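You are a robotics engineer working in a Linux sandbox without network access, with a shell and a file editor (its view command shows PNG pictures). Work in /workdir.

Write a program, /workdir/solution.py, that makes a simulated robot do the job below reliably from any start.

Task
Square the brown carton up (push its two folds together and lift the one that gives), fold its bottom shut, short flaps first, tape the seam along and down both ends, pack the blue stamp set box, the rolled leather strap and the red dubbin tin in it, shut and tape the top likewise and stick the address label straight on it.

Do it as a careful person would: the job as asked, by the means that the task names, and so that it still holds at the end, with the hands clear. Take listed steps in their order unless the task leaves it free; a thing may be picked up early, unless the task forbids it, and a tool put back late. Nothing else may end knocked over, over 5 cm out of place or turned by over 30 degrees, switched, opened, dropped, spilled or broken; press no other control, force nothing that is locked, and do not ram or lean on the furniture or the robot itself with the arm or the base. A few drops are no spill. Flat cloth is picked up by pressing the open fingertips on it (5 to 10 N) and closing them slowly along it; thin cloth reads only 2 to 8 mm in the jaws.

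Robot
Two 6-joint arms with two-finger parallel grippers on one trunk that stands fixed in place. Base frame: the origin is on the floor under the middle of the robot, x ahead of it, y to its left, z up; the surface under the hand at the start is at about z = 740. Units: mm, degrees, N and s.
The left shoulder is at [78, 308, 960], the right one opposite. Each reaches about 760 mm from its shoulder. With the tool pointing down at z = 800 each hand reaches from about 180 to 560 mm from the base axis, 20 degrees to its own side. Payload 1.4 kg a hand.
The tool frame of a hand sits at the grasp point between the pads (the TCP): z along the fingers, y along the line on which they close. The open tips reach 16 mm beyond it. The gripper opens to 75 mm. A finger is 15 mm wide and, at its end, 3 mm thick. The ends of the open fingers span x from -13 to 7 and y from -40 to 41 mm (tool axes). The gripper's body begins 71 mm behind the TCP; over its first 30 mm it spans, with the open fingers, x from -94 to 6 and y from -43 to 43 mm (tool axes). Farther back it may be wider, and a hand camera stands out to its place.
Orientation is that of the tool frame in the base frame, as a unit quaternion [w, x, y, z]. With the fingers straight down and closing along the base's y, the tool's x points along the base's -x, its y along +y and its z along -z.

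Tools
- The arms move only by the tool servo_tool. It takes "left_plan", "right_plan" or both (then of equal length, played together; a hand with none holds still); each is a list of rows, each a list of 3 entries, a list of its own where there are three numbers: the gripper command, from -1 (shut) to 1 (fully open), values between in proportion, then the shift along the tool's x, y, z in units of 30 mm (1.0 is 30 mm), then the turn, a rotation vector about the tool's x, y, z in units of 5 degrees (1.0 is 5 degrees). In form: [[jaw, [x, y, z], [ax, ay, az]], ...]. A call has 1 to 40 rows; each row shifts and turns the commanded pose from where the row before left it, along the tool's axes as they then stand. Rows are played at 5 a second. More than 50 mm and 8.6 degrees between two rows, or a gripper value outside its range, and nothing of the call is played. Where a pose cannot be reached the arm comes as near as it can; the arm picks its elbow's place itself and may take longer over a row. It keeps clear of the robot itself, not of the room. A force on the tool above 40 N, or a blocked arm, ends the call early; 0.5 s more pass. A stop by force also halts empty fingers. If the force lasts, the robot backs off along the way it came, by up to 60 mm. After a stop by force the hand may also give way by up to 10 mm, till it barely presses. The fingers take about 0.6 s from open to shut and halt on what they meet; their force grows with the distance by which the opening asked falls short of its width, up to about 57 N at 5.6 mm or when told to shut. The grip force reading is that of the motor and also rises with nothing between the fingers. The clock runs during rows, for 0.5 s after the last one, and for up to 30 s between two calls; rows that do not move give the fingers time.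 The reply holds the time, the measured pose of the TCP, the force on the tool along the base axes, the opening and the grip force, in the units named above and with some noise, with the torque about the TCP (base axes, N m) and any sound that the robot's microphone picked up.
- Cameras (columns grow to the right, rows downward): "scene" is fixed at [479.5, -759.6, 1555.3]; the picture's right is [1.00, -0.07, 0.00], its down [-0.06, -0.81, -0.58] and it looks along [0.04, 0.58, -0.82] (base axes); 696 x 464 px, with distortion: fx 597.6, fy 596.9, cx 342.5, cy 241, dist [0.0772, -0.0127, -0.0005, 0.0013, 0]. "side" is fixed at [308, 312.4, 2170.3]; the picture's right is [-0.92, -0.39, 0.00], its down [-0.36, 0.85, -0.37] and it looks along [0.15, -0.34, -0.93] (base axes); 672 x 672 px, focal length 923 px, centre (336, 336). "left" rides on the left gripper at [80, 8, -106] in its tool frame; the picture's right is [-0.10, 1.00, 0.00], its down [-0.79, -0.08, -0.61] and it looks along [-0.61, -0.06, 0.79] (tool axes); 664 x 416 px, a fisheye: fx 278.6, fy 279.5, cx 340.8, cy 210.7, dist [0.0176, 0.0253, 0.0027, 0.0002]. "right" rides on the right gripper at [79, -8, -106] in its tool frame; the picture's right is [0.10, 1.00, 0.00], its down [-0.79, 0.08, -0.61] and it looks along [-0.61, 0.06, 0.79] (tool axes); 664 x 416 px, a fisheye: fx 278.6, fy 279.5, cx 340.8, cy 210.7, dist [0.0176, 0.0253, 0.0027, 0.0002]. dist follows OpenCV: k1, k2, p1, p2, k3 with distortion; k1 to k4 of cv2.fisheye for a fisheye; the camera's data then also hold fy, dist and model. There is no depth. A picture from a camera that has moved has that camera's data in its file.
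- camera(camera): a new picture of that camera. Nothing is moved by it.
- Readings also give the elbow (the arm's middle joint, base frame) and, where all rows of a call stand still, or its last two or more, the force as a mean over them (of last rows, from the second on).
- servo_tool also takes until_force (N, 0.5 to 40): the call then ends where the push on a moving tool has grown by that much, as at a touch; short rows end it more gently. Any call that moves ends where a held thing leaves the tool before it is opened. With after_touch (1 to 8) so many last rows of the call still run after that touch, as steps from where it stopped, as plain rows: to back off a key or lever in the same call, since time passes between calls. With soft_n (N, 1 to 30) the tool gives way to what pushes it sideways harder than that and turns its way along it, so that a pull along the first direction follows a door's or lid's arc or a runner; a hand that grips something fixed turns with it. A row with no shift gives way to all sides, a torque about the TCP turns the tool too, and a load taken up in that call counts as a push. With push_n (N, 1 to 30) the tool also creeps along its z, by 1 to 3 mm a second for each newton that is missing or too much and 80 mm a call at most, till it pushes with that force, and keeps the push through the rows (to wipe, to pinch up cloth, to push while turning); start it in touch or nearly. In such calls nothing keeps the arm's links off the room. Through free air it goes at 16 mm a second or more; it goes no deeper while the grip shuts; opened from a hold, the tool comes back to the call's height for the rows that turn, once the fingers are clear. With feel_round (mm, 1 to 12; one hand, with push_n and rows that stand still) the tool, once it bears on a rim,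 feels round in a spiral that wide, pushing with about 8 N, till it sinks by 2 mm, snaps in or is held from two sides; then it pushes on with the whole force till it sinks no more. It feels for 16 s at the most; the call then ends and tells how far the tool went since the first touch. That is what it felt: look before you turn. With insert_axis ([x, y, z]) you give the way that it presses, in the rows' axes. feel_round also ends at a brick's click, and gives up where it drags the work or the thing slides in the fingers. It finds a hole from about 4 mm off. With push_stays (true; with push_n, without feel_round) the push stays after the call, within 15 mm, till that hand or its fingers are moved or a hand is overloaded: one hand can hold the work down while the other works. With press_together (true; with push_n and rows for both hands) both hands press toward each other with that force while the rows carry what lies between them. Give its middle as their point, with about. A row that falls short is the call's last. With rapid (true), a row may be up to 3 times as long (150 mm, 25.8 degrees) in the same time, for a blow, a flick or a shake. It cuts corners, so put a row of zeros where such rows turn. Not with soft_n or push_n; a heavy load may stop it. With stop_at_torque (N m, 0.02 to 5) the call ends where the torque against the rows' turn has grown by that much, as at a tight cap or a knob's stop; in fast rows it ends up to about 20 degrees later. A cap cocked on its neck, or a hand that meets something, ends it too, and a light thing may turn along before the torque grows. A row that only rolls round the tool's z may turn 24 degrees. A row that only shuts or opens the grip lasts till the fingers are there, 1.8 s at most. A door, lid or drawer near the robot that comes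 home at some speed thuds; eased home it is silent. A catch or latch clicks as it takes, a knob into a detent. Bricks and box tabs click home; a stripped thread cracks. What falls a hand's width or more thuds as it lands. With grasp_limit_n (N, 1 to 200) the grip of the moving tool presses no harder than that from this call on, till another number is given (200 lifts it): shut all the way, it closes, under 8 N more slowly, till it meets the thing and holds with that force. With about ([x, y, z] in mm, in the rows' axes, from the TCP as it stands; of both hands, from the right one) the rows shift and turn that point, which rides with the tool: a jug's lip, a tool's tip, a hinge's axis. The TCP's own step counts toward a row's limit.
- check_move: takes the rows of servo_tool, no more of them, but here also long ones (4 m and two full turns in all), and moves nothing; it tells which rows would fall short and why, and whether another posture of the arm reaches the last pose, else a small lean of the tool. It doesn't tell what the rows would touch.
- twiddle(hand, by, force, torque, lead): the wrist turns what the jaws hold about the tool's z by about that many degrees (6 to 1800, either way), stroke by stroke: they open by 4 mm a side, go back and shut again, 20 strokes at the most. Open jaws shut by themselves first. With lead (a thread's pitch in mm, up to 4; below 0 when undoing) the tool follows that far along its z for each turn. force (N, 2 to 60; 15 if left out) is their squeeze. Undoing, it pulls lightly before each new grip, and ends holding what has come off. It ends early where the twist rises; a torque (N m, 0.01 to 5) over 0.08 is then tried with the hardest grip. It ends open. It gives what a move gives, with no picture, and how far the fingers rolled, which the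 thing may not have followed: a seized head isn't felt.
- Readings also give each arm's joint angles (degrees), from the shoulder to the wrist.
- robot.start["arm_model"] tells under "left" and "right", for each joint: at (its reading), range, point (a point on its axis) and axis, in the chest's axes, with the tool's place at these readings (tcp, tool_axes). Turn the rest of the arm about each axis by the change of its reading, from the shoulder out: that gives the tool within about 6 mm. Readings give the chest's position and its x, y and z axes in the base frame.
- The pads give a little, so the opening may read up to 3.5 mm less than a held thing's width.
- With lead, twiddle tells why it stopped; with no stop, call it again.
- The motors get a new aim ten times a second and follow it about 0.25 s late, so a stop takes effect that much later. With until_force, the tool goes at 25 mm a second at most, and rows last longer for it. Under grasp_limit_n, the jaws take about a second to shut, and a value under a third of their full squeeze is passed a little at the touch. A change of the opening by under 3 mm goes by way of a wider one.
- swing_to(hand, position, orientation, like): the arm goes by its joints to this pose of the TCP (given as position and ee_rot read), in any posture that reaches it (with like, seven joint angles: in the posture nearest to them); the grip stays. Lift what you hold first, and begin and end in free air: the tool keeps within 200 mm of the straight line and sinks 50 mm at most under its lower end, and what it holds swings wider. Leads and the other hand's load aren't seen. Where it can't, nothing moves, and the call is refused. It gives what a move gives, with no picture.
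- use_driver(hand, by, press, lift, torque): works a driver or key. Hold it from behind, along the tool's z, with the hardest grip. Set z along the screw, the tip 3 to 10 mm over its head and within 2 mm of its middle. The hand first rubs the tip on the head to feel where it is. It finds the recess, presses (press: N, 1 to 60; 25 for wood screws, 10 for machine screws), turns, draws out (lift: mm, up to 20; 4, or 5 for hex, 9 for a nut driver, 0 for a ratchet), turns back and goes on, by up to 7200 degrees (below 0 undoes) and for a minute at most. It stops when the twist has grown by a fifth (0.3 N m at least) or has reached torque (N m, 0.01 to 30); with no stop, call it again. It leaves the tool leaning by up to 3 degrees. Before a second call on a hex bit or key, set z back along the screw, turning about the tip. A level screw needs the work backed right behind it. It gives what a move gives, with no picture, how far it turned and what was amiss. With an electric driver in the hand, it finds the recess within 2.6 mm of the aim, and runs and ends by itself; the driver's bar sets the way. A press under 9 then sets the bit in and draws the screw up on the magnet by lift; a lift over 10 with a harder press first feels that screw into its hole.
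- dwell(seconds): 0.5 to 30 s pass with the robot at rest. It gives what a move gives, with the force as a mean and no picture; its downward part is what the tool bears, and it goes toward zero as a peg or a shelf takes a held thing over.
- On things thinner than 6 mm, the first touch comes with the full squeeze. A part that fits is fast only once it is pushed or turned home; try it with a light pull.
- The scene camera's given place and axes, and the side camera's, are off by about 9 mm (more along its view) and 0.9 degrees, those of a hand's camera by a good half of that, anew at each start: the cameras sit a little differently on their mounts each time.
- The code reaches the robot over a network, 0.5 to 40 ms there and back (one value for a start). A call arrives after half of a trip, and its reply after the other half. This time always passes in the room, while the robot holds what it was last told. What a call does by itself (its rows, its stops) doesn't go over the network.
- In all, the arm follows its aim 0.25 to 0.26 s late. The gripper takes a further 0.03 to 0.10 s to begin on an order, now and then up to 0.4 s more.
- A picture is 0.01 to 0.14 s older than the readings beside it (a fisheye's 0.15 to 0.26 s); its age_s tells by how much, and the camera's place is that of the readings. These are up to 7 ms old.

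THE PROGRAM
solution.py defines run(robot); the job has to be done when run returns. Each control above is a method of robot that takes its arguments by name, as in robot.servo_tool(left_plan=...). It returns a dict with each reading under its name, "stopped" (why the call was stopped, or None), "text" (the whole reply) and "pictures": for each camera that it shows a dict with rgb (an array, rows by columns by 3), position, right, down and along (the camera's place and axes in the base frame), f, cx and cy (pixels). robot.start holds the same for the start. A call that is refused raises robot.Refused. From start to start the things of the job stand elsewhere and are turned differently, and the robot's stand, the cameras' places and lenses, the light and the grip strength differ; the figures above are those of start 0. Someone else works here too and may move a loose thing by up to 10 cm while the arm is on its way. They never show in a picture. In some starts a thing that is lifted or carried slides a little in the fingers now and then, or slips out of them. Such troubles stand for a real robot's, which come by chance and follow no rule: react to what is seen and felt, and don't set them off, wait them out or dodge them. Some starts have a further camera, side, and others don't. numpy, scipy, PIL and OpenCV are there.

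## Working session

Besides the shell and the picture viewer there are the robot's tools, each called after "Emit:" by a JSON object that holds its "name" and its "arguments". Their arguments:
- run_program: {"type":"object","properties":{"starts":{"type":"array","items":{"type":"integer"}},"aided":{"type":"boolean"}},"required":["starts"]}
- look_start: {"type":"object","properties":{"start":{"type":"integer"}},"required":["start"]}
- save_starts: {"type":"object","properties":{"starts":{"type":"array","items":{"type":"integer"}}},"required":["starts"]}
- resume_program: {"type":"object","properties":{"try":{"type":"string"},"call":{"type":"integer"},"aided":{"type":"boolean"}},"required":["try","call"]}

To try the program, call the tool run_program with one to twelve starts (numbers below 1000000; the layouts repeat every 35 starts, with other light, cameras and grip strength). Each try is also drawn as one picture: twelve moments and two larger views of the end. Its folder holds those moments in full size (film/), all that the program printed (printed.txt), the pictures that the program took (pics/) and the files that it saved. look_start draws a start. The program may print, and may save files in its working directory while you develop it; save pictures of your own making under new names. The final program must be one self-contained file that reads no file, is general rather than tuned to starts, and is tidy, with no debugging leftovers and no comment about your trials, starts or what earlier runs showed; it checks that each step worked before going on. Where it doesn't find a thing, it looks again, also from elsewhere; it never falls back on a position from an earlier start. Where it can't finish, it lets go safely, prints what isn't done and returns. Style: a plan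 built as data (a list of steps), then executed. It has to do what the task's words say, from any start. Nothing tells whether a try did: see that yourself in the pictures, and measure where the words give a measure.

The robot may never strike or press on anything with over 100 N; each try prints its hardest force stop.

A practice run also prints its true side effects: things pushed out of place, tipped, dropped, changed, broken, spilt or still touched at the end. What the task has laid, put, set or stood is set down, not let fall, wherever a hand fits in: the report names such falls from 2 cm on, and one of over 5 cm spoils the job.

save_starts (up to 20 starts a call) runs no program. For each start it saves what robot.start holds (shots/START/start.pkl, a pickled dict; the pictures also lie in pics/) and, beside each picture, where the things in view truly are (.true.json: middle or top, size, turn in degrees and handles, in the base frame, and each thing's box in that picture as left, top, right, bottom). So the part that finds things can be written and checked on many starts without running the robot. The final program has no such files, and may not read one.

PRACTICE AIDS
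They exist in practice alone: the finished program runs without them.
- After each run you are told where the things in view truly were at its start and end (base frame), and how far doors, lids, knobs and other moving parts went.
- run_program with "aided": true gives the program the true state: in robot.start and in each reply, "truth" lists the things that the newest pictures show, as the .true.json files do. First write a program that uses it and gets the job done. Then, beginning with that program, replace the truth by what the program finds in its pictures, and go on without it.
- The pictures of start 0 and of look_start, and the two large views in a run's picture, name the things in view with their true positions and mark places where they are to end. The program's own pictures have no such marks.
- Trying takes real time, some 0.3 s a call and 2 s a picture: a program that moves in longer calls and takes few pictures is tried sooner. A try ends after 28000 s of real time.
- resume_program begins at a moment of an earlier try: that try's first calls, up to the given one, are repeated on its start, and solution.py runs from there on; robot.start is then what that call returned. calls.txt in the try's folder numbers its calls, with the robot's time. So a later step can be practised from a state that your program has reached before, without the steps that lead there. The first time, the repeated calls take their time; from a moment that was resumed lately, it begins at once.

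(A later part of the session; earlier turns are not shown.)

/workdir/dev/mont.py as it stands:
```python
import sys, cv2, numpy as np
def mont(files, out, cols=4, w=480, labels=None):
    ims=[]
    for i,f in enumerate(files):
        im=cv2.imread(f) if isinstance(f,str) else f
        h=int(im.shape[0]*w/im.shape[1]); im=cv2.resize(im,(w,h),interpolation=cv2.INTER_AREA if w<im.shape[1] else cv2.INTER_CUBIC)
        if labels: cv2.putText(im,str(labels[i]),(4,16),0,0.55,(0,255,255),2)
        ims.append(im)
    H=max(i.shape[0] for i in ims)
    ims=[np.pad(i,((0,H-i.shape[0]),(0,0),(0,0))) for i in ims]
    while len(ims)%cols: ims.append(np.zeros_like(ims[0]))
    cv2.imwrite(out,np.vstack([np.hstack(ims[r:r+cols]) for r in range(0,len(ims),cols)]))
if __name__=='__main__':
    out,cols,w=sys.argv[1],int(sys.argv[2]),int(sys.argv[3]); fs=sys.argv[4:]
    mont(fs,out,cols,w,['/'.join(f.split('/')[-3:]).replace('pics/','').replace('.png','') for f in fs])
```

```bash
cd /workdir && cat dev/grain.py dev/cal.py dev/c1.py dev/rig0.py
```

```text
from cam import *
TABLE = 740.0
CELL = 1.5
GRID = np.stack(np.meshgrid(np.arange(150, 1000, CELL), np.arange(-850, 550, CELL), [TABLE], indexing='ij'), -1)[:, :, 0].astype(np.float32)

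def blur(a, s):
    return cv2.GaussianBlur(a, (0, 0), s)

def wood_like(rgb):
    c = blur(rgb.astype(np.float32), 1.0)
    r, g, b = c[..., 0], c[..., 1], c[..., 2]
    return (r > 80) & (g > 0.5 * r) & (b < 0.93 * g) & (g < 1.05 * r) & (b < 0.86 * r)

def grain(view):
    """The picture laid on the table's plane and band-passed, and where it shows wood grain."""
    c = np.log(view.rgb.astype(np.float32) + 10)
    img = np.dstack([(c[..., 1] + c[..., 2]) / 2, c[..., 0] - c[..., 2], cv2.erode(wood_like(view.rgb).astype(np.float32), np.ones((5, 5)))])
    flat, ok = view.sample(GRID, img)
    d = GRID - view.T[:3, 3].astype(np.float32)
    foot = (d * d).sum(-1) / np.abs(d[..., 2]) / view.f[0]
    m = (ok & (flat[..., 2] > 0.99) & (foot < 4.5)).astype(np.float32)
    band = lambda k, fine, wide: blur(flat[..., k] * m, fine) / (blur(m, fine) + 1e-4) - blur(flat[..., k] * m, wide) / (blur(m, wide) + 1e-4)
    plain = blur(m * (np.abs(band(1, 2, 7)) < 0.014), 8) > 0.6 * blur(m, 8) + 0.05
    wood = m * (1 - cv2.dilate(plain.astype(np.float32), np.ones((25, 25))))
    return np.tanh(band(0, 1, 5) * wood / 0.06), wood

def match(A, B, reach, half=16, stride=20, least=0.6):
    """Places of patches in A, their places in B, and how well each direction is fixed."""
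    (a, ma), (b, mb) = A, B
    k = 2 * half + 1
    both = cv2.blur(ma * mb, (k, k))
    e = half + reach
    out = []
    for i, j in np.argwhere(both[e:-e:stride, e:-e:stride] > 0.9) * stride + e:
        c = cv2.matchTemplate(b[i - e:i + e + 1, j - e:j + e + 1], a[i - half:i + half + 1, j - half:j + half + 1], cv2.TM_CCOEFF_NORMED)
        u, v = np.unravel_index(c.argmax(), c.shape)
        if c[u, v] < least or min(u, v) == 0 or max(u, v) == 2 * reach:
            continue
        n = c[u - 1:u + 2, v - 1:v + 2].astype(float)
        g = np.array([n[2, 1] - n[0, 1], n[1, 2] - n[1, 0]]) / 2
        xy = (n[2, 2] + n[0, 0] - n[0, 2] - n[2, 0]) / 4
        H = -np.array([[n[2, 1] + n[0, 1] - 2 * n[1, 1], xy], [xy, n[1, 2] + n[1, 0] - 2 * n[1, 1]]])
        w, V = np.linalg.eigh(H)
        if w[0] < 1e-3:
            continue
        s = np.clip(np.linalg.solve(H, g), -1, 1) + (u - reach, v - reach)
        W = (V * np.sqrt(w / (1.05 - n[1, 1]))).T * 4 / CELL
        out.append(np.r_[GRID[i, j, :2], GRID[i, j, :2] + s * CELL, W.ravel()])
    return np.array(out).reshape(-1, 8)

def slide(w):
    """How a point on the table moves when its ray w is shifted."""
    P = np.tile(np.diag([1.0, 1, 0]), (len(w), 1, 1))
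    P[:, :2, 2] = -w[:, :2] / w[:, 2:]
    return P

def spin(w):
    return np.stack([np.cross(e, w) for e in np.eye(3)], -1)

def tie(m, Ta, Tb):
    """Matches as rays of camera a, and weights that turn camera b's unit rays into residuals."""
    wa, wb = (np.c_[p, np.full(len(p), TABLE)] - T[:3, 3] for p, T in ((m[:, :2], Ta), (m[:, 2:4], Tb)))
    return wa @ Ta[:3, :3], m[:, 4:].reshape(-1, 2, 2) @ slide(wb)[:, :2] @ Tb[:3, :3] * np.linalg.norm(wb, axis=1)[:, None, None]

def misfit(rays, W, Ta, Tb):
    w = rays @ Ta[:3, :3].T
    w *= (TABLE - Ta[2, 3]) / w[:, 2:]
    d = Ta[:3, 3] + w - Tb[:3, 3]
    A = W @ Tb[:3, :3].T / np.linalg.norm(d, axis=1)[:, None, None]
    r = (A @ d[..., None])
    A = A - r * (d / (d * d).sum(1, keepdims=True))[:, None]
    P = slide(w)
    return r[..., 0], np.concatenate([A @ P, A @ P @ spin(w), -A, -A @ spin(d)], -1)
from grain import *
from scipy.linalg import block_diag
SPREAD = np.r_[[4] * 3, [.008] * 3, [4] * 3, [.007] * 3, [1.0] * 3, [2.5] * 3, .2, .2, .7, .7]
LOOSE = np.r_[[.6] * 3, [.002] * 3]
FIXED = np.r_[[9] * 3, [.012] * 3]

def nudge(T, x):
    return pose(T[:3, 3] + x[:3], rotvec(x[3:]) @ T[:3, :3])

def change(A, B):
    return np.r_[B[:3, 3] - A[:3, 3], logrot(B[:3, :3] @ A[:3, :3].T)]

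def flaw(chain, T, p):
    q = chain.solve(T)[0]
    F, at, axis = chain.frames(q)
    tau = np.zeros(6)
    for place, weight, last in (((at[1] + at[2]) / 2, 14, 2), ((at[2] + at[3]) / 2, 10, 3), (at[4], 5, 4), (apply(F, [-44, 0, -110]), 9, 6)):
        tau[:last] -= np.cross(axis, place - at)[:last, 2] * weight / 1000
    G = chain.fk(q + p[12:18] + tau * np.r_[0, p[18:22], 0])
    base = pose(chain.base)
    return nudge(base, p[6:12]) @ inv(base) @ G @ inv(F) @ T

def eye(chain, v, p):
    return flaw(chain, v.hand, p) @ inv(v.hand) @ v.given @ nudge(np.eye(4), p[:6])

def calibrate(V, chains, rounds=((30, 24, (150, 80, 40, 20, 10)), (12, 20, (30, 15, 8, 5)), (5, 16, (8, 5, 3, 2)), (3, 14, (3, 2, 1.5))), say=print):
    n, m = len(V), len(SPREAD)
    part = {h: slice(k * m, k * m + m) for k, h in enumerate(chains)}
    spread = np.concatenate([SPREAD, SPREAD] + [LOOSE if v.name in chains else FIXED for v in V])
    x = np.zeros(len(spread))
    A = np.c_[np.zeros((6 * n, 2 * m)), np.eye(6 * n)]
    for i, v in enumerate(V):
        if v.name in chains:
            A[6 * i:6 * i + 6, part[v.name]] = np.array([change(v.given, eye(chains[v.name], v, d)) for d in np.diag(SPREAD / 10)]).T / (SPREAD / 10)
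    for reach, stride, scales in rounds:
        G = [grain(v) for v in V]
        found = [(i, j, match(G[i], G[j], reach, stride=stride)) for i in range(n) for j in range(i)]
        ties = [(i, j, *tie(f, V[i].T, V[j].T)) for i, j, f in found if len(f)]
        for scale in scales:
            H, g, good = np.zeros((6 * n, 6 * n)), np.zeros(6 * n), np.zeros(n)
            R = []
            for i, j, rays, W in ties:
                r, J = misfit(rays, W, V[i].T, V[j].T)
                w = 1 / (1 + (r * r).sum(1) / scale ** 2)
                R.append(np.linalg.norm(r, axis=1))
                good[[i, j]] += (w > .5).sum()
                w /= scale
                J, r = (J * w[:, None, None]).reshape(-1, 12), (r * w[:, None]).ravel()
                k = np.r_[6 * i:6 * i + 6, 6 * j:6 * j + 6]
                H[np.ix_(k, k)] += J.T @ J
                g[k] += J.T @ r
            x -= np.linalg.solve(A.T @ H @ A + np.diag(spread ** -2.0), A.T @ g + x / spread ** 2)
            for i, v in enumerate(V):
                v.T = nudge(eye(chains[v.name], v, x[part[v.name]]) if v.name in chains else v.given, x[2 * m + 6 * i:][:6])
        R = np.concatenate(R); say(len(R), np.percentile(R, [25, 50, 75, 90]), good.astype(int))
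    return {h: x[k] for h, k in part.items()}, x[2 * m:].reshape(-1, 6), good
import pickle,sys,time
from cal import *
np.set_printoptions(precision=1,suppress=True,linewidth=220)
def load(st,run='030'):
    L=pickle.load(open(f'runs/{run}_start{st}/log.pkl','rb')); d=list(pickle.load(open(f'runs/{run}_start{st}/states.pkl','rb')).values())[0]
    C={h:Chain(d['model'][h],d['ch']) for h in('left','right')}; V=[]
    for l in L:
        v=View(l['pic'],l['cam']); v.n=l['n']; v.truth=l['truth']
        if v.fish: w,x,y,z=l['read'][v.name+'_ee_rot']; v.hand=pose(l['read'][v.name+'_position'],Rot.from_quat([x,y,z,w]).as_matrix())
        V.append(v)
    return V,C
if __name__=='__main__':
  for st in sys.argv[1:]:
    V,C=load(st); t=time.time(); o=[]
    P,e,good=calibrate(V,C,say=lambda *a:o.append(a)); print(st,*o[-1],round(time.time()-t))
    for h,p in P.items(): print('  ',p[:3],p[3:6]*57,p[6:9],p[9:12]*57,p[12:18],p[18:]*10)
    k=[v.fish and g>20 for v,g in zip(V,good)]; print('   slack',np.sqrt((e[k]**2).mean(0))*[1,1,1,570,570,570])
    pickle.dump((V,P,good),open(f'/tmp/cal{st}.pkl','wb'))
import pickle, time
from kin import *
from cam import *
np.set_printoptions(precision=1,suppress=True,linewidth=200)
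HANDS=('left','right')
DOWN=axes(-Z,-X)
STATE=None
KP=np.array([300,350,280,12,12,12.])
SHOWQ=False
def I(v): return ','.join(str(int(round(x))) for x in v)
def O(yaw=0,pitch=0,roll=0):
    return turn(Z,yaw)@turn(Y,-pitch)@DOWN@turn(Z,roll)
def tip(p,R,off=(-2,0,16)):
    return pose(np.asarray(p,float)-R@np.array(off,float),R)
def frame(t): return pose(t['centre'],turn(Z,t['yaw']))
def up(T,z): return pose([0,0,z])@T
ROLLER=np.array([142,-51,0.])
def lean(s,z,l):
    c,n=np.cos(np.radians(l)),np.sin(np.radians(l))
    return pose([s,0,z],np.column_stack([[-n,0,-c],[-c,0,n],[0,1,0]]))@pose(-ROLLER)
class Rig:
    def __init__(s, robot):
        s.robot=robot; s.last=robot.start; s.log=[]; s.n=0; s.states={}; s.track=[]; s.told={}
        if STATE: s.__dict__.update(STATE)
        else:
            s.cmd={h:s.read(h) for h in HANDS}; s.jaw={h:1.0 for h in HANDS}; s.truth={}; s.mem={}
            s.ch=pose(s.last['chest position'],np.array(s.last['chest axes']).T); s.model=s.last['arm_model']
            s.truth={t['name']:t for t in robot.start.get('truth',[])}
        if 'des' not in s.__dict__:
            s.des=dict(s.cmd); s.push={h:np.zeros(6) for h in HANDS}; s.bias=dict(s.push); s.load={h:np.zeros(4) for h in HANDS}
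        s.chain={h:Chain(s.model[h],s.ch) for h in HANDS}
    def mark(s,name=''):
        import copy
        s.last=s.robot.dwell(seconds=0.5); s.n+=1
        s.states[s.n]=copy.deepcopy({k:getattr(s,k) for k in ['cmd','des','push','bias','load','jaw','truth','mem','ch','model','n']}); print('MARK',name,s.n)
    def wait(s,t): s.last=s.robot.dwell(seconds=t); s.n+=1
    def read(s,h):
        w,x,y,z=s.last[h+'_ee_rot']
        return pose(s.last[h+'_position'],Rot.from_quat([x,y,z,w]).as_matrix())
    def q(s,h): return np.array(s.last[h+'_joint angles'])[JOINTS]
    def margin(s,h,Ts): return s.chain[h].solve(Ts)[1].min()
    def gun(s,h='right'):
        from scipy.optimize import least_squares
        t=s.truth['red tape gun']; G0=s.read(h)@inv(s.mem['F'])
        if 'red tape gun' not in s.seen or np.linalg.norm(G0[:3,3]-t['centre'])>45 or type(s.robot).__name__=='Fake': return G0
        def f(v):
            R=rotvec(v)@G0[:3,:3]
            return np.r_[R@[-93,-16.5,0]+t['centre']-np.array(t['handles'][0]),np.degrees(np.arccos(R[2,2]))-t['tilt'],v*8]
        return pose(t['centre'],rotvec(least_squares(f,np.zeros(3)).x)@G0[:3,:3])
    def swing(s,**kw):
        for h in HANDS:
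            if h in kw:
                c=s.chain[h]; q=c.solve([s.des[h],kw[h]])[0]
                kw[h]=[c.fk(q[0]+(q[1]-q[0])*t) for t in np.arange(1,8)/8]+[kw[h]]
        s.move(**{'quiet':True,**kw})
    def sag(s,h,q,push):
        T,p,a=s.chain[h].frames(q); tau=np.zeros(6)
        for f,at in ((push[:3],push[3:]),(Z*s.load[h][0],s.load[h][1:])):
            tau+=np.cross(a,apply(T,at)-p)@f/1000
        return np.degrees(tau/KP)
    def move(s,step=30,deg=7,rows=1,jaw={},quiet=False,settle=0,push={},**kw):
        goals={h:kw.pop(h) for h in HANDS if h in kw}
        for h in [*jaw,*push]: goals.setdefault(h,s.des[h])
        goals={h:(g if isinstance(g,list) else [g]) for h,g in goals.items()}
        m=max(map(len,goals.values()))
        goals={h:g+[g[-1]]*(m-len(g)) for h,g in goals.items()}
        s.jaw.update(jaw)
        P={h:[s.des[h]] for h in goals}
        if push: rows=max(rows,-(-4//m))
        for k in range(m):
            n=max([rows]+[int(np.ceil(max(gap(P[h][-1],T[k])[0]/step,gap(P[h][-1],T[k])[1]/deg))) for h,T in goals.items()])
            for h,T in goals.items(): P[h]+=[blend(P[h][-1],T[k],i/n) for i in range(1,n+1)]
        Q={}; C={}
        for h,p in P.items():
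            q=s.q(h); C[h]=[s.cmd[h]]
            w1=np.r_[push[h],-2,0,14][:6] if h in push else s.push[h]
            b1=s.bias[h]*np.exp(-gap(p[0],p[-1])[0]/60)
            for i,T in enumerate(p[1:]):
                t=(i+1)/(len(p)-1)
                q,e=s.chain[h].ik(T,q)
                qc=q+s.sag(h,q,s.push[h])*(1-t)+s.sag(h,q,w1)*t+s.bias[h]*(1-t)+b1*t
                r=s.chain[h].range
                if e>1.5 or (qc<r[:,0]).any() or (qc>r[:,1]).any(): raise RuntimeError(f'{h} out of reach {T[:3,3]} {qc} {e}')
                C[h].append(s.chain[h].fk(qc))
            Q[h]=qc; s.push[h]=w1; s.bias[h]=b1
        for a in range(0,len(p)-1,40):
            plans={h+'_plan':[[s.jaw[h],((inv(A)@B)[:3,3]/30).tolist(),(np.degrees(logrot(A[:3,:3].T@B[:3,:3]))/5).tolist()] for A,B in zip(p[a:a+40],p[a+1:a+41])] for h,p in C.items()}
            s.last=s.robot.servo_tool(**plans,**kw); s.n+=1
            notes=[(k,v) for k,v in s.last.items() if ('_' not in k and k not in('stopped','text','time','pictures','truth','stops so far') and 'chest' not in k and 'allow a' not in k)]
            bad=s.last['stopped'] or any('reach' in k for k,v in notes)
            if notes: print('  !!',notes)
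            if bad: break
        for h,T in goals.items():
            s.cmd[h],s.des[h]=(s.read(h),s.read(h)) if bad else (C[h][-1],T[-1])
            if bad: s.push[h]=np.zeros(6); s.bias[h]=np.zeros(6)
            s.track.append((h,Q[h],s.q(h),s.last[h+'_ft_force'],s.last[h+'_moment']))
        for k in range(settle):
            for h in goals: s.bias[h]=s.bias[h]+s.chain[h].ik(s.des[h],s.q(h))[0]-s.chain[h].ik(s.read(h),s.q(h))[0]
            s.move(**{h:s.des[h] for h in goals},quiet=True)
        for h,T in goals.items():
            T=T[-1]; M=s.read(h)
            if not quiet: print(s.n,h[0],I(M[:3,3]),'e',I(M[:3,3]-T[:3,3]),I(np.degrees(logrot(M[:3,:3]@T[:3,:3].T))),'F',I(s.last[h+'_ft_force']),'w',round(s.last[h+'_width']),*(['q',I(s.q(h))] if SHOWQ else []))
    def look(s,*cs):
        if any(c in HANDS for c in cs): s.last=s.robot.dwell(seconds=0.5); s.n+=1
        s.seen={}
        for c in cs:
            r=s.robot.camera(camera=c); s.n+=1
            s.log.append(dict(cam=c,pic=r['pictures'][c],truth=r.get('truth'),read={k:v for k,v in s.last.items() if k not in('pictures','truth')},n=s.n))
            s.seen.update({t['name']:t for t in r.get('truth',[])})
        s.truth.update(s.seen)
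        out=[]
        for k,t in sorted(s.seen.items()):
            key=round(t['now']) if 'now' in t else (t.get('centre'),t.get('yaw'),t.get('tilt'))
            if s.told.get(k)==key: continue
            s.told[k]=key
            if 'now' in t: out.append(''.join(w[:2 if w=='back' else 1] for w in k.split()[2:])+'=%d'%t['now'])
            elif k in('brown carton','red tape gun'): out.append(f"{k[-3:]} {I(t['centre'])} y{t['yaw']:.0f} t{t['tilt']}")
        print('  LOOK',s.n,' '.join(out))
    def save(s):
        pickle.dump(s.log,open('log.pkl','wb')); pickle.dump(s.states,open('states.pkl','wb')); pickle.dump(s.track,open('track.pkl','wb'))
def run(robot):
    g=Rig(robot)
    import contextlib,traceback
    with open('out.txt','w') as f, contextlib.redirect_stdout(f):
        try: exp(g)
        except Exception: print('Traceback',*[l for l in traceback.format_exc().split('\n')[4:] if '~' not in l and '^^' not in l and 'File' not in l],sep='\n')
    g.save()
```

```bash
cd /workdir && for f in e2 e3 e8 e9 e12 e13 e14 e17 e18 e19 e20 geo s1 s2 build dry; do echo "#### $f"; cat dev/$f.py; done; cat dev/out.sh dev/show.py dev/crop.py dev/lay.py
```

```text
#### e2
from rig0 import *
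def exp(g):
    c=g.truth['brown carton']
    # frame: x away from robot, y left, origin at the middle of the front wall on the table
    C=pose([*c['centre'][:2],740],turn(Z,c['yaw']+90)); g.mem['C']=C
    RL=turn(X,-28)@O(0,15); RR=turn(X,20)@O(0,20)
    L=lambda y,z:C@tip([0,y,z],RL); R=lambda y,z:C@tip([0,y,z],RR)
    g.move(left=L(135,120),right=R(-305,120),jaw={'left':-1,'right':-1})
    g.move(left=L(133,20),right=R(-303,20),settle=2)
    g.look('left','right','scene','side')
    g.move(left=L(133,4),right=R(-303,3),step=5)
    g.move(left=L(118,3),right=R(-288,3),step=5)
    g.move(left=L(105,3),right=R(-275,3),step=5)
    g.look('left','right','scene','side')
    g.mark('pressed')
    for a in [6,12,20,30,45,60,75,90]:
        t=np.radians(a); pre=15 if a<40 else 5
        g.move(right=R(-120-170*np.cos(t)+pre,170*np.sin(t)-min(a,60)*.2),step=6)
        g.look('scene','side')
    g.mark('up')
    g.move(right=R(-220,150),step=6)
    g.look('scene','side')
    g.robot.dwell(seconds=10); g.n+=1
    g.look('scene','side')
#### e3
from rig0 import *
def exp(g):
    c=g.truth['brown carton']
    C=pose([*c['centre'][:2],740],turn(Z,c['yaw']+90))
    RL=turn(X,-28)@O(0,15); RR=turn(X,20)@O(0,20)
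    L=lambda y,z:C@tip([0,y,z],RL); R=lambda y,z:C@tip([0,y,z],RR)
    arc=lambda a,r=150,o=5:R(-120-r*np.cos(np.radians(a))-o*np.sin(np.radians(a)),r*np.sin(np.radians(a))-o*np.cos(np.radians(a)))
    g.move(left=L(122,8),right=arc(88),step=8)
    C=pose([430,-170,740],turn(Z,c['yaw']+90))
    g.move(left=L(122,8),right=arc(88),step=8)
    g.look('side')
    RL=turn(X,-65)@O(0,15)
    g.move(left=L(122,8))
    g.look('side')
    for top in [110,125,140,155,170]:
        if top>125:
            g.move(right=[arc(a) for a in range(50,126,15)],step=12)
            g.look('side')
            g.move(left=[L(230,50),L(330,140)])
            g.move(right=[arc(a) for a in range(125,top+1,15)],step=12)
        else: g.move(right=[arc(a) for a in range(95 if top==110 else 50,top+1,15)],step=12)
        g.look('side')
        g.move(right=[arc(a) for a in range(top,34,-15)],step=12)
        g.look('side')
        g.mark()
        c=g.truth['brown carton']
        C=pose([*c['centre'][:2],740],turn(Z,c['yaw']+90))
        if 125<top<170: g.move(left=[L(200,40),L(122,8)])
    g.wait(20); g.look('side')
#### e8
from rig0 import *
def exp(g):
    c=g.truth['brown carton']
    B0=pose([*c['centre'][:2],826],turn(Z,c['yaw']+90))
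    B=lambda a,z,y=-60:pose([440,y,z],turn(Y,a))
    path=[B0,B(0,836),B(20,872),B(45,905),B(70,908),B(90,890),B(90,877)]
    S={'left':1,'right':-1}
    def H(h,b,k,f,d=0):
        z=[np.sin(np.radians(b)),-S[h]*np.cos(np.radians(b)),0]
        return tip([0,S[h]*(120+d),10],turn(Y,f)@axes(z,y=k*Z))
    par={}
    for h in HANDS:
        r=sorted([(int(g.margin(h,[P@H(h,b,k,f) for P in path])),b,k,f) for b in range(10,61,10) for k in (1,-1) for f in range(0,61,10)])[::-1]
        print(h,r[:5]); par[h]=r[0][1:]
    at=lambda P,d=0:{h:P@H(h,*par[h],d) for h in HANDS}
    g.move(**{h:up(g.des[h],80) for h in HANDS},jaw={'left':1,'right':1},quiet=True)
    g.move(**at(up(B0,60),50),quiet=True)
    g.move(**at(B0,20),settle=2)
    g.move(**at(B0,3),step=5)
    P=lambda n:{h:-S[h]*n*Y for h in HANDS}
    g.move(push=P(5)); g.look('side')
    for p in path[1:]:
        g.move(**at(p,3),step=10,deg=4); g.look('scene')
    g.move(push=P(0)); g.move(**at(p,40),step=8); g.look('scene','side'); g.mark()
#### e9
from rig0 import *
def exp(g):
    S={'left':1,'right':-1}
    B=pose([435,-58,923],turn(Z,0))
    def H(a,r=60,o=4,p=30):
        t=np.radians(a)
        return {h:B@tip([-13*S[h],S[h]*(122-r*np.sin(t)+o*np.cos(t)),r*np.cos(t)+o*np.sin(t)],O(-70 if h=='left' else 60,p)) for h in HANDS}
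    g.swing(**H(0,60,50,55),jaw={'left':-1,'right':-1})
    g.move(**H(0,60,8,55),settle=1)
    pit=lambda a:np.interp(a,[0,90,150],[55,35,25])
    def arc(a,b):
        P=[H(x,p=pit(x)) for x in np.linspace(a,b,7)]
        g.move(**{h:[p[h] for p in P] for h in HANDS},step=8,quiet=b<a)
    arc(0,45); g.look('side')
    for top in (90,110,130,150):
        arc(45 if top==90 else 10,top); g.wait(2); g.look('side')
        arc(top,10); g.wait(2); g.look('side','scene'); g.mark()
    g.wait(20); g.look('side')
#### e12
from rig0 import *
def exp(g):
    S={'left':1,'right':-1}
    B=pose([442,-58,923],turn(Z,5))
    def H(a,r=60,o=4):
        t=np.radians(a); p=np.interp(a,[0,90,150,175],[55,35,15,0])
        return {h:B@tip([-13*S[h],S[h]*(122-r*np.sin(t)+o*np.cos(t)),r*np.cos(t)+o*np.sin(t)],O(-80 if h=='left' else 70,p)) for h in HANDS}
    for h in HANDS: print([int(g.margin(h,[H(a)[h]])) for a in range(130,180,5)])
    def arc(a,b,**k):
        P=[H(x) for x in np.linspace(a,b,7)]
        g.move(**{h:[p[h] for p in P] for h in HANDS},step=8,quiet=b<a,**k)
    arc(50,165,push={h:[0,3*S[h],-1] for h in HANDS}); g.wait(3); g.look('side')
    arc(165,50,push={h:[0,0,0] for h in HANDS}); g.look('side'); g.mark()
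    c=g.truth['brown carton']; B=pose([*c['centre'][:2],927],turn(Z,c['yaw']+90))@pose([87,0,0])
    def L(x,z): return {h:B@tip([S[h]*x,S[h]*8,z],O(-75,52) if h=='left' else O(55,45)) for h in HANDS}
    g.move(**{h:up(g.des[h],70) for h in HANDS},quiet=True)
    g.move(**L(112,105),quiet=True)
    g.move(**L(108,62),settle=1)
    for x,z,fx,fz in ((80,62,3,0),(60,59,4,1),(45,52,4,2),(35,40,3,3),(28,20,1,4),(28,3,0,5)):
        g.move(**L(x,z),step=6,push={h:[-S[h]*fx,0,-fz] for h in HANDS}); g.look('side')
    g.mark('down'); g.wait(20)
    g.move(**L(45,80),step=8,push={h:[0,0,0] for h in HANDS}); g.look('side','scene'); g.mark()
#### e13
from rig0 import *
def exp(g):
    S={'left':1,'right':-1}
    c=g.truth['brown carton']; B=pose([*c['centre'][:2],927],turn(Z,c['yaw']+90))@pose([87,0,0])
    def L(x,z): return {h:B@tip([S[h]*x,S[h]*8,z],O(-72,62) if h=='left' else O(50,55)) for h in HANDS}
    g.move(**{h:up(g.des[h],70) for h in HANDS},quiet=True)
    g.move(**L(108,98),quiet=True)
    g.move(**L(108,62),settle=1)
    for x,z,fx,fz in ((80,62,3,0),(60,59,4,1),(45,52,4,2),(35,40,3,3),(28,20,1,4),(28,3,0,5)):
        g.move(**L(x,z),step=6,push={h:[-S[h]*fx,0,-fz] for h in HANDS}); g.look('side')
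    g.mark('down'); g.wait(20)
    g.move(**L(45,80),step=8,push={h:[0,0,0] for h in HANDS}); g.look('side','scene'); g.mark()
#### e14
from rig0 import *
def exp(g):
    G=pose([474,-454,769],turn(Z,11)); N=pose([-62,-15,0],DOWN); Q=dict(quiet=True)
    B=pose([435,-55,929],turn(Z,-4))
    g.swing(right=pose([350,-300,1000],O(0,30)),jaw={'right':1,'left':1})
    g.move(right=up(G@N,70),left=B@tip([0,50,65],O(-90,45)),settle=1,**Q)
    g.move(right=G@N,settle=1,step=15,**Q); g.move(jaw={'right':-1},rows=4,**Q)
    G2=pose([400,-500,769],turn(Z,60))@pose([62,15,0])
    g.move(right=[up(G@N,30),up(G2@N,30),up(G2@N,3)],step=10,**Q); g.move(jaw={'right':1},rows=4,**Q)
    g.move(right=up(G2@N,70),**Q); g.look('side')
    G2=frame(g.truth['red tape gun']); F=pose([-38,-15,0],DOWN@turn(Z,180))
    g.move(right=[up(G2@N@pose(R=turn(Z,90)),70),up(G2@F,70)],settle=1,**Q)
    g.move(right=G2@F,settle=2,step=15,**Q); g.move(jaw={'right':-1},rows=4,**Q)
    g.load['right']=np.r_[4.2,apply(inv(F),[15,0,0])]
    g.move(right=up(G2@F,200),step=15,**Q)
    F=pose([-38,-15,0],turn(Y,-2.5)@DOWN@turn(Z,180)); g.mem['F']=F
    g.move(left=B@tip([0,50,0],O(-90,45)),step=6,push={'left':-12*Z}); g.look('side')
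    c=g.truth['brown carton']; B=pose([*c['centre'][:2],929],turn(Z,c['yaw']+90))@pose([87,-2,0]); g.mem['B']=B
    W=B@pose([0,-124,0],turn(Z,90)); R=lambda s,z,l:W@lean(s,z,l)@F
    P=lambda a,b:{'right':np.r_[W[:3,:3]@[a,0,b],apply(inv(F),ROLLER)]}
    g.move(right=R(-80,0,-20),**Q)
    g.move(right=R(-25,-50,-20),settle=2); g.look('side','scene'); g.mark('ready')
    g.move(right=R(-12,-50,-20),step=4,push=P(4,0)); g.look('scene')
    for z in (-30,-10,0): g.move(right=R(-12,z,-20),step=4)
    g.look('scene')
    g.move(right=R(-9,9,-10),step=4,push=P(3,-3)); g.move(right=R(0,12,0),step=4,push=P(0,-5))
    for s in (20,40,70): g.move(right=R(s,12,10),step=4)
    g.look('scene','side'); g.mark('laid')
#### e17
from rig0 import *
def exp(g):
    Q=dict(quiet=True); B=g.mem['B']
    W=B@pose([0,-124,0],turn(Z,90)); R=lambda s,z,l:W@lean(s,z,l)@g.mem['F']
    P=lambda a,b:{'right':np.r_[W[:3,:3]@[a,0,b],apply(inv(g.mem['F']),ROLLER)]}
    def see(fix=False,*c):
        g.look('scene',*c); G=g.gun(); D=inv(W)@G
        print('   roller',I(apply(D,ROLLER)),'axis',I(D[[0,2],2]*57),'lean',round(np.degrees(np.arctan2(-D[0,0],-D[2,0]))))
        if fix: g.mem['F']=inv(G)@g.read('right')
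    see(True); l=-25
    g.move(right=R(-25,-55,l),settle=2,**Q); see(True)
    g.move(right=R(-18,-55,l),settle=1,**Q)
    g.move(right=R(-12,-55,l),step=4,push=P(8,0)); g.wait(1.5); see()
    g.move(right=R(-12,-10,l),step=4); see()
    g.move(right=R(-12,0,l),step=4,push=P(4,0),**Q)
    g.move(right=R(-9,9,-15),step=3,push=P(3,-2),**Q)
    g.move(right=R(0,12,-5),step=3,push=P(1,-4),**Q)
    g.move(right=R(15,12,0),step=3,push=P(0,-8)); see()
    g.move(right=R(70,12,0),step=4); see(False,'left')
    g.move(right=R(80,60,0),step=6,push=P(0,0)); see(False,'left','side'); g.mark()
#### e18
from rig0 import *
def exp(g):
    Q=dict(quiet=True); B=g.mem['B']
    W=B@pose([0,-124,0],turn(Z,90)); R=lambda s,z,l:W@lean(s,z,l)@g.mem['F']
    P=lambda a,b:{'right':np.r_[W[:3,:3]@[a,0,b],apply(inv(g.mem['F']),ROLLER)]}
    def see(fix=False,*c):
        g.look('scene',*c); G=g.gun(); D=inv(W)@G
        print('   roller',I(apply(D,ROLLER)),'axis',I(D[[0,2],2]*57),'lean',round(np.degrees(np.arctan2(-D[0,0],-D[2,0]))))
        if fix: g.mem['F']=inv(G)@g.read('right')
    S=pose([-20,-130,0])
    g.move(left=S@g.des['left'],right=pose([0,-20,30])@S@R(-25,-50,-10),step=8,push={'left':[0,-3,-9]}); g.move(push={'left':[0,0,-12]},**Q); g.look('side','scene')
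    c=g.truth['brown carton']; B=pose([*c['centre'][:2],929],turn(Z,c['yaw']+90))@pose([87,-2,0]); g.mem['B']=B; W=B@pose([0,-124,0],turn(Z,90))
    see(True); l=-15
    g.move(right=R(-25,-55,l),settle=2,**Q); see(True)
    g.move(right=R(-18,-55,l),settle=1,**Q); g.mark('before')
    g.move(right=R(-12,-55,l),step=4,push=P(6,0))
    g.move(right=R(-12,-10,l),step=4,push=P(6,2)); see()
    g.move(right=R(-12,0,l),step=4,push=P(1,3),**Q)
    g.move(right=R(-10,26,l),step=4,push=P(0,3)); see(); g.mark('above')
    g.move(right=R(20,22,0),step=4,push=P(3,0)); see()
    g.move(right=R(35,12,5),step=3,push=P(3,-6)); see()
    g.move(right=R(100,12,5),step=4); see(); g.mark('third')
    g.move(left=up(g.des['left'],30),push={'left':0*Z},step=6,**Q); see()
    g.move(left=pose([350,400,1000],O(0,40)),**Q)
    g.move(right=R(225,12,30),step=6); see(); g.mark('end')
    g.move(right=R(250,12,40),step=4,push=P(3,-2),**Q)
    g.move(right=R(266,0,50),step=4,push=P(1,-3)); see()
    g.move(right=R(260,-12,50),step=4,push=P(-2,-3),**Q)
    g.move(right=R(260,-55,50),step=4); see(); g.mark('down')
    for l in (40,30,20,10):
        g.move(right=R(262+(40-l)*.4,-55,l),step=4,deg=3); see()
    g.move(right=R(300,-40,10),step=4,push=P(0,0)); g.move(right=R(300,60,10),step=8); see(False,'side'); g.mark()
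#### e19
from rig0 import *
def exp(g):
    Q=dict(quiet=True)
    def see(*c):
        g.look(*c); t=g.seen.get('address label'); print('   label',t and {k:v for k,v in t.items() if k not in('name','box')})
    g.move(right=pose([-30,-450,30])@g.des['right'],**Q)
    Lb=pose([480,192,815],turn(Z,1)); H=lambda x,z,p=70:Lb@tip([x,0,z],O(0,p,90))
    g.swing(left=H(-20,80),jaw={'left':0})
    g.move(left=H(-15,0),settle=2); see('left','scene')
    g.move(left=H(17,-3),settle=1,step=5); see('left','scene'); g.mark('at')
    g.move(jaw={'left':-1},rows=4); see('left','scene')
    g.move(left=H(17,15),step=4); see('left','scene')
    g.move(left=H(17,60),step=5); see('left','scene')
    g.move(left=H(0,180),step=10); see('left','scene'); g.mark('held')
    B=pose([419,-182,929],turn(Z,-5)); K=lambda s,z,p=65:B@tip([-45,s,z],O(-90,p,90))
    print([int(g.margin('left',[B@tip([-45,45,10],O(a,65,r))])) for a in(-90,-75,-60) for r in(90,-90)])
#### e20
from rig0 import *
SURVEY=[(((330,250,960),(0,0,0)),((330,-330,960),(0,0,0))),
 (((380,200,900),(0,0,45)),((400,-300,900),(0,0,-45))),
 (((380,220,900),(0,0,-50)),((400,-300,900),(0,0,60))),
 (((420,300,920),(35,25,0)),((420,-130,930),(35,10,0))),
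 (((470,250,930),(0,25,0)),((470,-230,1000),(60,35,0))),
 (((400,80,930),(-30,10,0)),((480,-420,920),(-10,25,0))),
 (((480,-70,950),(-45,35,0)),((330,-520,950),(-20,0,0))),
 (((450,-30,920),(-90,30,0)),((380,-500,920),(-75,30,0)))]
EXTRA=[(((440,-150,990),(-60,45,0)),((380,-560,880),(-10,0,0))),
 (((500,-80,960),(-60,45,-60)),((400,-480,850),(0,0,100))),
 (((420,-100,850),(-60,55,45)),((400,-480,850),(0,0,-80))),
 (((420,150,870),(0,0,90)),((480,-225,870),(30,0,-90))),
 (((480,150,880),(0,65,90)),((500,-250,900),(30,45,-90))),
 (((400,150,880),(0,20,0)),((480,-225,1000),(30,70,0)))]
def exp(g):
    for i,(l,r) in enumerate(SURVEY+EXTRA):
        g.swing(left=pose(l[0],O(*l[1])),right=pose(r[0],O(*r[1])))
        g.look('left','right',*(['scene'] if i in(0,4,7) else []),*(['side'] if i==0 and 'side' in g.robot.start['pictures'] else []))
    g.mark()
#### geo
import pickle,itertools
from kin import *
from rig0 import O,tip,lean,DOWN,ROLLER,up
d=pickle.load(open('/workdir/shots/1/start.pkl','rb'))
CH={h:Chain(d['arm_model'][h],pose(d['chest position'],np.array(d['chest axes']).T)) for h in('left','right')}
def hand_balls(w=75):
    b=[]
    for k in(1,-1):
        b+=[(-2,k*(w/2+2),10,6),(-5,k*(w/2+3),-10,9),(-12,k*(w/2+3),-35,14),(-15,k*w/2,-60,18),(-50,k*w/2,-60,18)]
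        b+=[(x,k*23,-86,22) for x in(-14,-44,-74)]
    return np.array(b+[(-44,0,-125,32),(-44,0,-166,42),(80,0,-106,24),(40,0,-112,10)],float)
GUN=np.array([(x,-15,0,17) for x in(-140,-115,-90,-65,-40)]+[(32+a,4+b,0,38) for a,b in((22,0),(-22,0),(0,22),(0,-22))]+[(105,-30,-15,18),(140,-48,15,15),(140,-48,-15,15)],float)
def balls(h,T,w=75):
    T=np.asarray(T); q,s,J=CH[h].solve(T); b=hand_balls(w)
    P=np.einsum('...ij,kj->...ki',T[...,:3,:3],b[:,:3])+T[...,None,:3,3]
    t=np.linspace(0,1,6)[:,None]
    A=J[...,None,0,:]*(1-t)+J[...,None,1,:]*t
    return np.concatenate([P,A],-2),np.r_[b[:,3],[40,32,30,30,32,40]],s,q
def place(T,b): return np.einsum('...ij,kj->...ki',T[...,:3,:3],b[:,:3])+T[...,None,:3,3],b[:,3]
def apart(a,b): return (np.linalg.norm(a[0][...,:,None,:]-b[0][...,None,:,:],axis=-1)-a[1][:,None]-b[1]).min((-1,-2))
def offbox(a,T,lo,hi):
    p=apply(inv(T),a[0]); e=np.maximum(np.array(lo)-p,p-np.array(hi))
    return (np.linalg.norm(np.maximum(e,0),axis=-1)+np.minimum(e.max(-1),0)-a[1])
def room(a): return np.minimum(offbox(a,np.eye(4),[-300,-400,800],[160,400,853]).min(-1),(a[0][...,2]-740-a[1]).min(-1))
#### s1
from geo import *
for t in (0,25):
  F=pose([-38,-15,0],turn(Y,-t)@DOWN@turn(Z,180)); print('tilt',t,F[:3,2])
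  for x,y in ((400,-225),(440,-225),(480,-225),(470,-170),(520,-170),(430,-120)):
    o=[]
    for psi in (0,10,20,30,40,50):
      res=[]
      for top in (929,845):
        B=pose([x,y,top],turn(Z,psi)); W=B@pose([0,-124,0],turn(Z,90))
        Gs=np.array([W@lean(*p) for p in [(-30,-55,-10),(-12,12,-10),(120,12,10),(250,12,40),(260,0,48),(260,-55,48),(295,-45,10)]])
        R=balls('right',Gs@F,22); rs=min(R[2].min(),room(R).min()); G=place(Gs,GUN)
        C=[(s,a,p,r) for s in (40,100) for a in range(-170,-20,10) for p in (30,45,60) for r in (0,)]
        L=balls('left',np.array([B@tip([62,s,0],O(a,p,r)) for s,a,p,r in C]),0)
        cl=np.min([np.minimum(apart(L,(R[0][i],R[1])),apart(L,(G[0][i],G[1]))+15) for i in range(2,7)],0)
        sc=np.minimum(L[2]*2,cl-15); k=sc.argmax(); res.append('%3d/%3d'%(rs,sc[k]))
      o.append(' '.join(res))
    print(x,y,' | '.join(o))
#### s2
from geo import *
S={'left':1,'right':-1}
PH=range(-30,121,15); print(list(PH))
for x,y,psi in ((480,-225,30),(480,-225,15),(480,-225,0),(450,-210,0),(450,-210,-15)):
  for h in S:
   for k in (1,-1):
    o=[]
    for ph in PH:
      bs=np.arange(0,71,5); sc=[]
      for zc in (828,895):
        B=pose([x,y,zc],turn(Z,psi))
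        T=np.array([B@tip([0,S[h]*124,0],turn(Y,-ph)@axes([0,-S[h]*np.cos(np.radians(b)),-np.sin(np.radians(b))],y=k*X)) for b in bs])
        L=balls(h,T,60); c=offbox(L,B,[-140,-124,-140],[140,124,140]); c[:,[0,1,8,9]]=99
        sc.append(np.minimum(np.minimum(L[2],c.min(-1)+8),room(L)))
      sc=np.min(sc,0); o.append('%3d@%2d'%(sc.max(),bs[sc.argmax()]))
    if max(int(a[:3]) for a in o)>5: print(x,y,psi,h[0],'%2d'%k,' '.join(o))
#### build
import sys,re,pickle,base64,glob,zlib
out=[]; state=None
for f in sys.argv[1:]:
    if ':' in f:
        r,n=f.split(':'); d=glob.glob(f'/workdir/runs/{int(r):03d}_*')[0]
        state=pickle.load(open(d+'/states.pkl','rb'))[int(n)]; print(d); continue
    t=open(f'/workdir/dev/{f}.py').read()
    out.append(re.sub(r'^from \w+ import \*\n','',t,flags=re.M))
if state is not None: out.append('import base64,zlib\nSTATE=pickle.loads(zlib.decompress(base64.b64decode(%r)))\n'%base64.b64encode(zlib.compress(pickle.dumps(state))))
open('/workdir/solution.py','w').write('\n'.join(out))
#### dry
# dry run of solution.py on a kinematic stand-in: only tells reach problems and crashes
import sys,pickle,json,glob,os,io,contextlib
sys.path.insert(0,'/workdir')
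from kin import *
import solution as S
st=int(sys.argv[1])
class Fake:
    class Refused(Exception): pass
    def __init__(s):
        d=pickle.load(open(f'/workdir/shots/{st}/start.pkl','rb')); T={}
        for f in glob.glob(f'/workdir/shots/{st}/pics/*.true.json'):
            for t in json.load(open(f))['things']: T[t['name']]=t
        for f in glob.glob(f'/workdir/runs/*_start{st}/states.pkl')[:6]:
            for x in pickle.load(open(f,'rb')).values():
                for k,t in x.get('truth',{}).items(): T.setdefault(k,t)
        d['truth']=list(T.values()); s.d=d
        s.c={h:Chain(d['arm_model'][h],pose(d['chest position'],np.array(d['chest axes']).T)) for h in('left','right')}
        s.T={h:c.tool for h,c in s.c.items()}; s.q={h:c.at for h,c in s.c.items()}
        if getattr(S,'STATE',None):
            s.T=dict(S.STATE['cmd']); d['truth']=list(S.STATE['truth'].values())
            for h in s.T: s.q[h]=s.c[h].ik(s.T[h],s.q[h],iters=100)[0]
        s.start=s.out()
    def out(s):
        d=dict(s.d)
        for h,T in s.T.items():
            x,y,z,w=Rot.from_matrix(T[:3,:3]).as_quat()
            d[h+'_position']=T[:3,3].tolist(); d[h+'_ee_rot']=[w,x,y,z]; d[h+'_joint angles']=np.insert(s.q[h],2,0).tolist()
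        return d
    def servo_tool(s,**k):
        for h in s.T:
            for j,p,r in k.get(h+'_plan',[]):
                s.T[h]=s.T[h]@pose(np.array(p)*30,rotvec(np.radians(r)*5)); s.q[h]=s.c[h].ik(s.T[h],s.q[h])[0]
        return s.out()
    def dwell(s,**k): return s.out()
    def camera(s,**k): return s.out()
os.makedirs('/tmp/dry',exist_ok=True); os.chdir('/tmp/dry')
b=io.StringIO()
with contextlib.redirect_stdout(b): S.run(Fake())
t=b.getvalue()+open('out.txt').read()
if len(sys.argv)>2: print(t)
elif 'Traceback' in t: print('\n'.join(l for l in t[max(0,t.index("Traceback")-60):].split('\n') if '~' not in l and 'File' not in l))
else: print('dry ok')
cd /workdir; date +%T; d=$(ls -d runs/* | tail -1); echo $d; cut -c1-${W:-260} $d/out.txt | grep -E "${G:-.}"; [ -n "$1" ] && python3 dev/show.py - "$@"
import pickle,sys,glob,cv2,os
from mont import mont
# show.py run cams cols width [from to]
d=sorted(glob.glob('/workdir/runs/*'))[-1] if sys.argv[1]=='-' else glob.glob(f'/workdir/runs/{int(sys.argv[1]):03d}_*')[0]
if os.path.exists('/workdir/v/a.png'): os.remove('/workdir/v/a.png')
L=pickle.load(open(d+'/log.pkl','rb'))
a,b=(int(sys.argv[5]),int(sys.argv[6])) if len(sys.argv)>5 else (0,1e9)
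L=[l for l in L if l['cam'] in sys.argv[2].split(',') and a<=l['n']<=b]
mont([l['pic']['rgb'][:,:,::-1].copy() for l in L],'/workdir/v/a.png',int(sys.argv[3]),int(sys.argv[4]),[l['n'] for l in L])
# crop.py run cols width n:x0,y0,x1,y1 ...
import pickle,sys,glob,cv2,os
from mont import mont
d=sorted(glob.glob('/workdir/runs/*'))[-1] if sys.argv[1]=='-' else glob.glob(f'/workdir/runs/{int(sys.argv[1]):03d}_*')[0]
L={l['n']:l for l in pickle.load(open(d+'/log.pkl','rb'))}
ims=[];ns=[]
for a in sys.argv[4:]:
    n,_,b=a.partition(':'); im=L[int(n)]['pic']['rgb'][:,:,::-1]
    if b: x0,y0,x1,y1=map(int,b.split(',')); im=im[y0:y1,x0:x1]
    ims.append(im.copy()); ns.append(n)
mont(ims,'/workdir/v/a.png',int(sys.argv[2]),int(sys.argv[3]),ns)
import json,glob,pickle
def truth(st):
    T={}
    for k in [st]+[s for s in (35,36,37,38,71,72,73,109,110,111,1001,2002,3003,4004,50005,60006,700007,800008) if s%35==st]:
        for f in glob.glob(f'/workdir/shots/{k}/pics/*.true.json'):
            for t in json.load(open(f))['things']: T[t['name']]=t
    return T
if __name__=='__main__':
  for s in range(35):
    T=truth(s); o=[]
    for k in ['brown carton','prize tray','label feeder','red tape gun']:
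        t=T.get(k); o.append('%4d %4d %4d'%(*t['centre'][:2],t['yaw']+(90 if 'gun' not in k else 0)) if t else '      -       ')
    print('%2d'%s,' |'.join(o))
```

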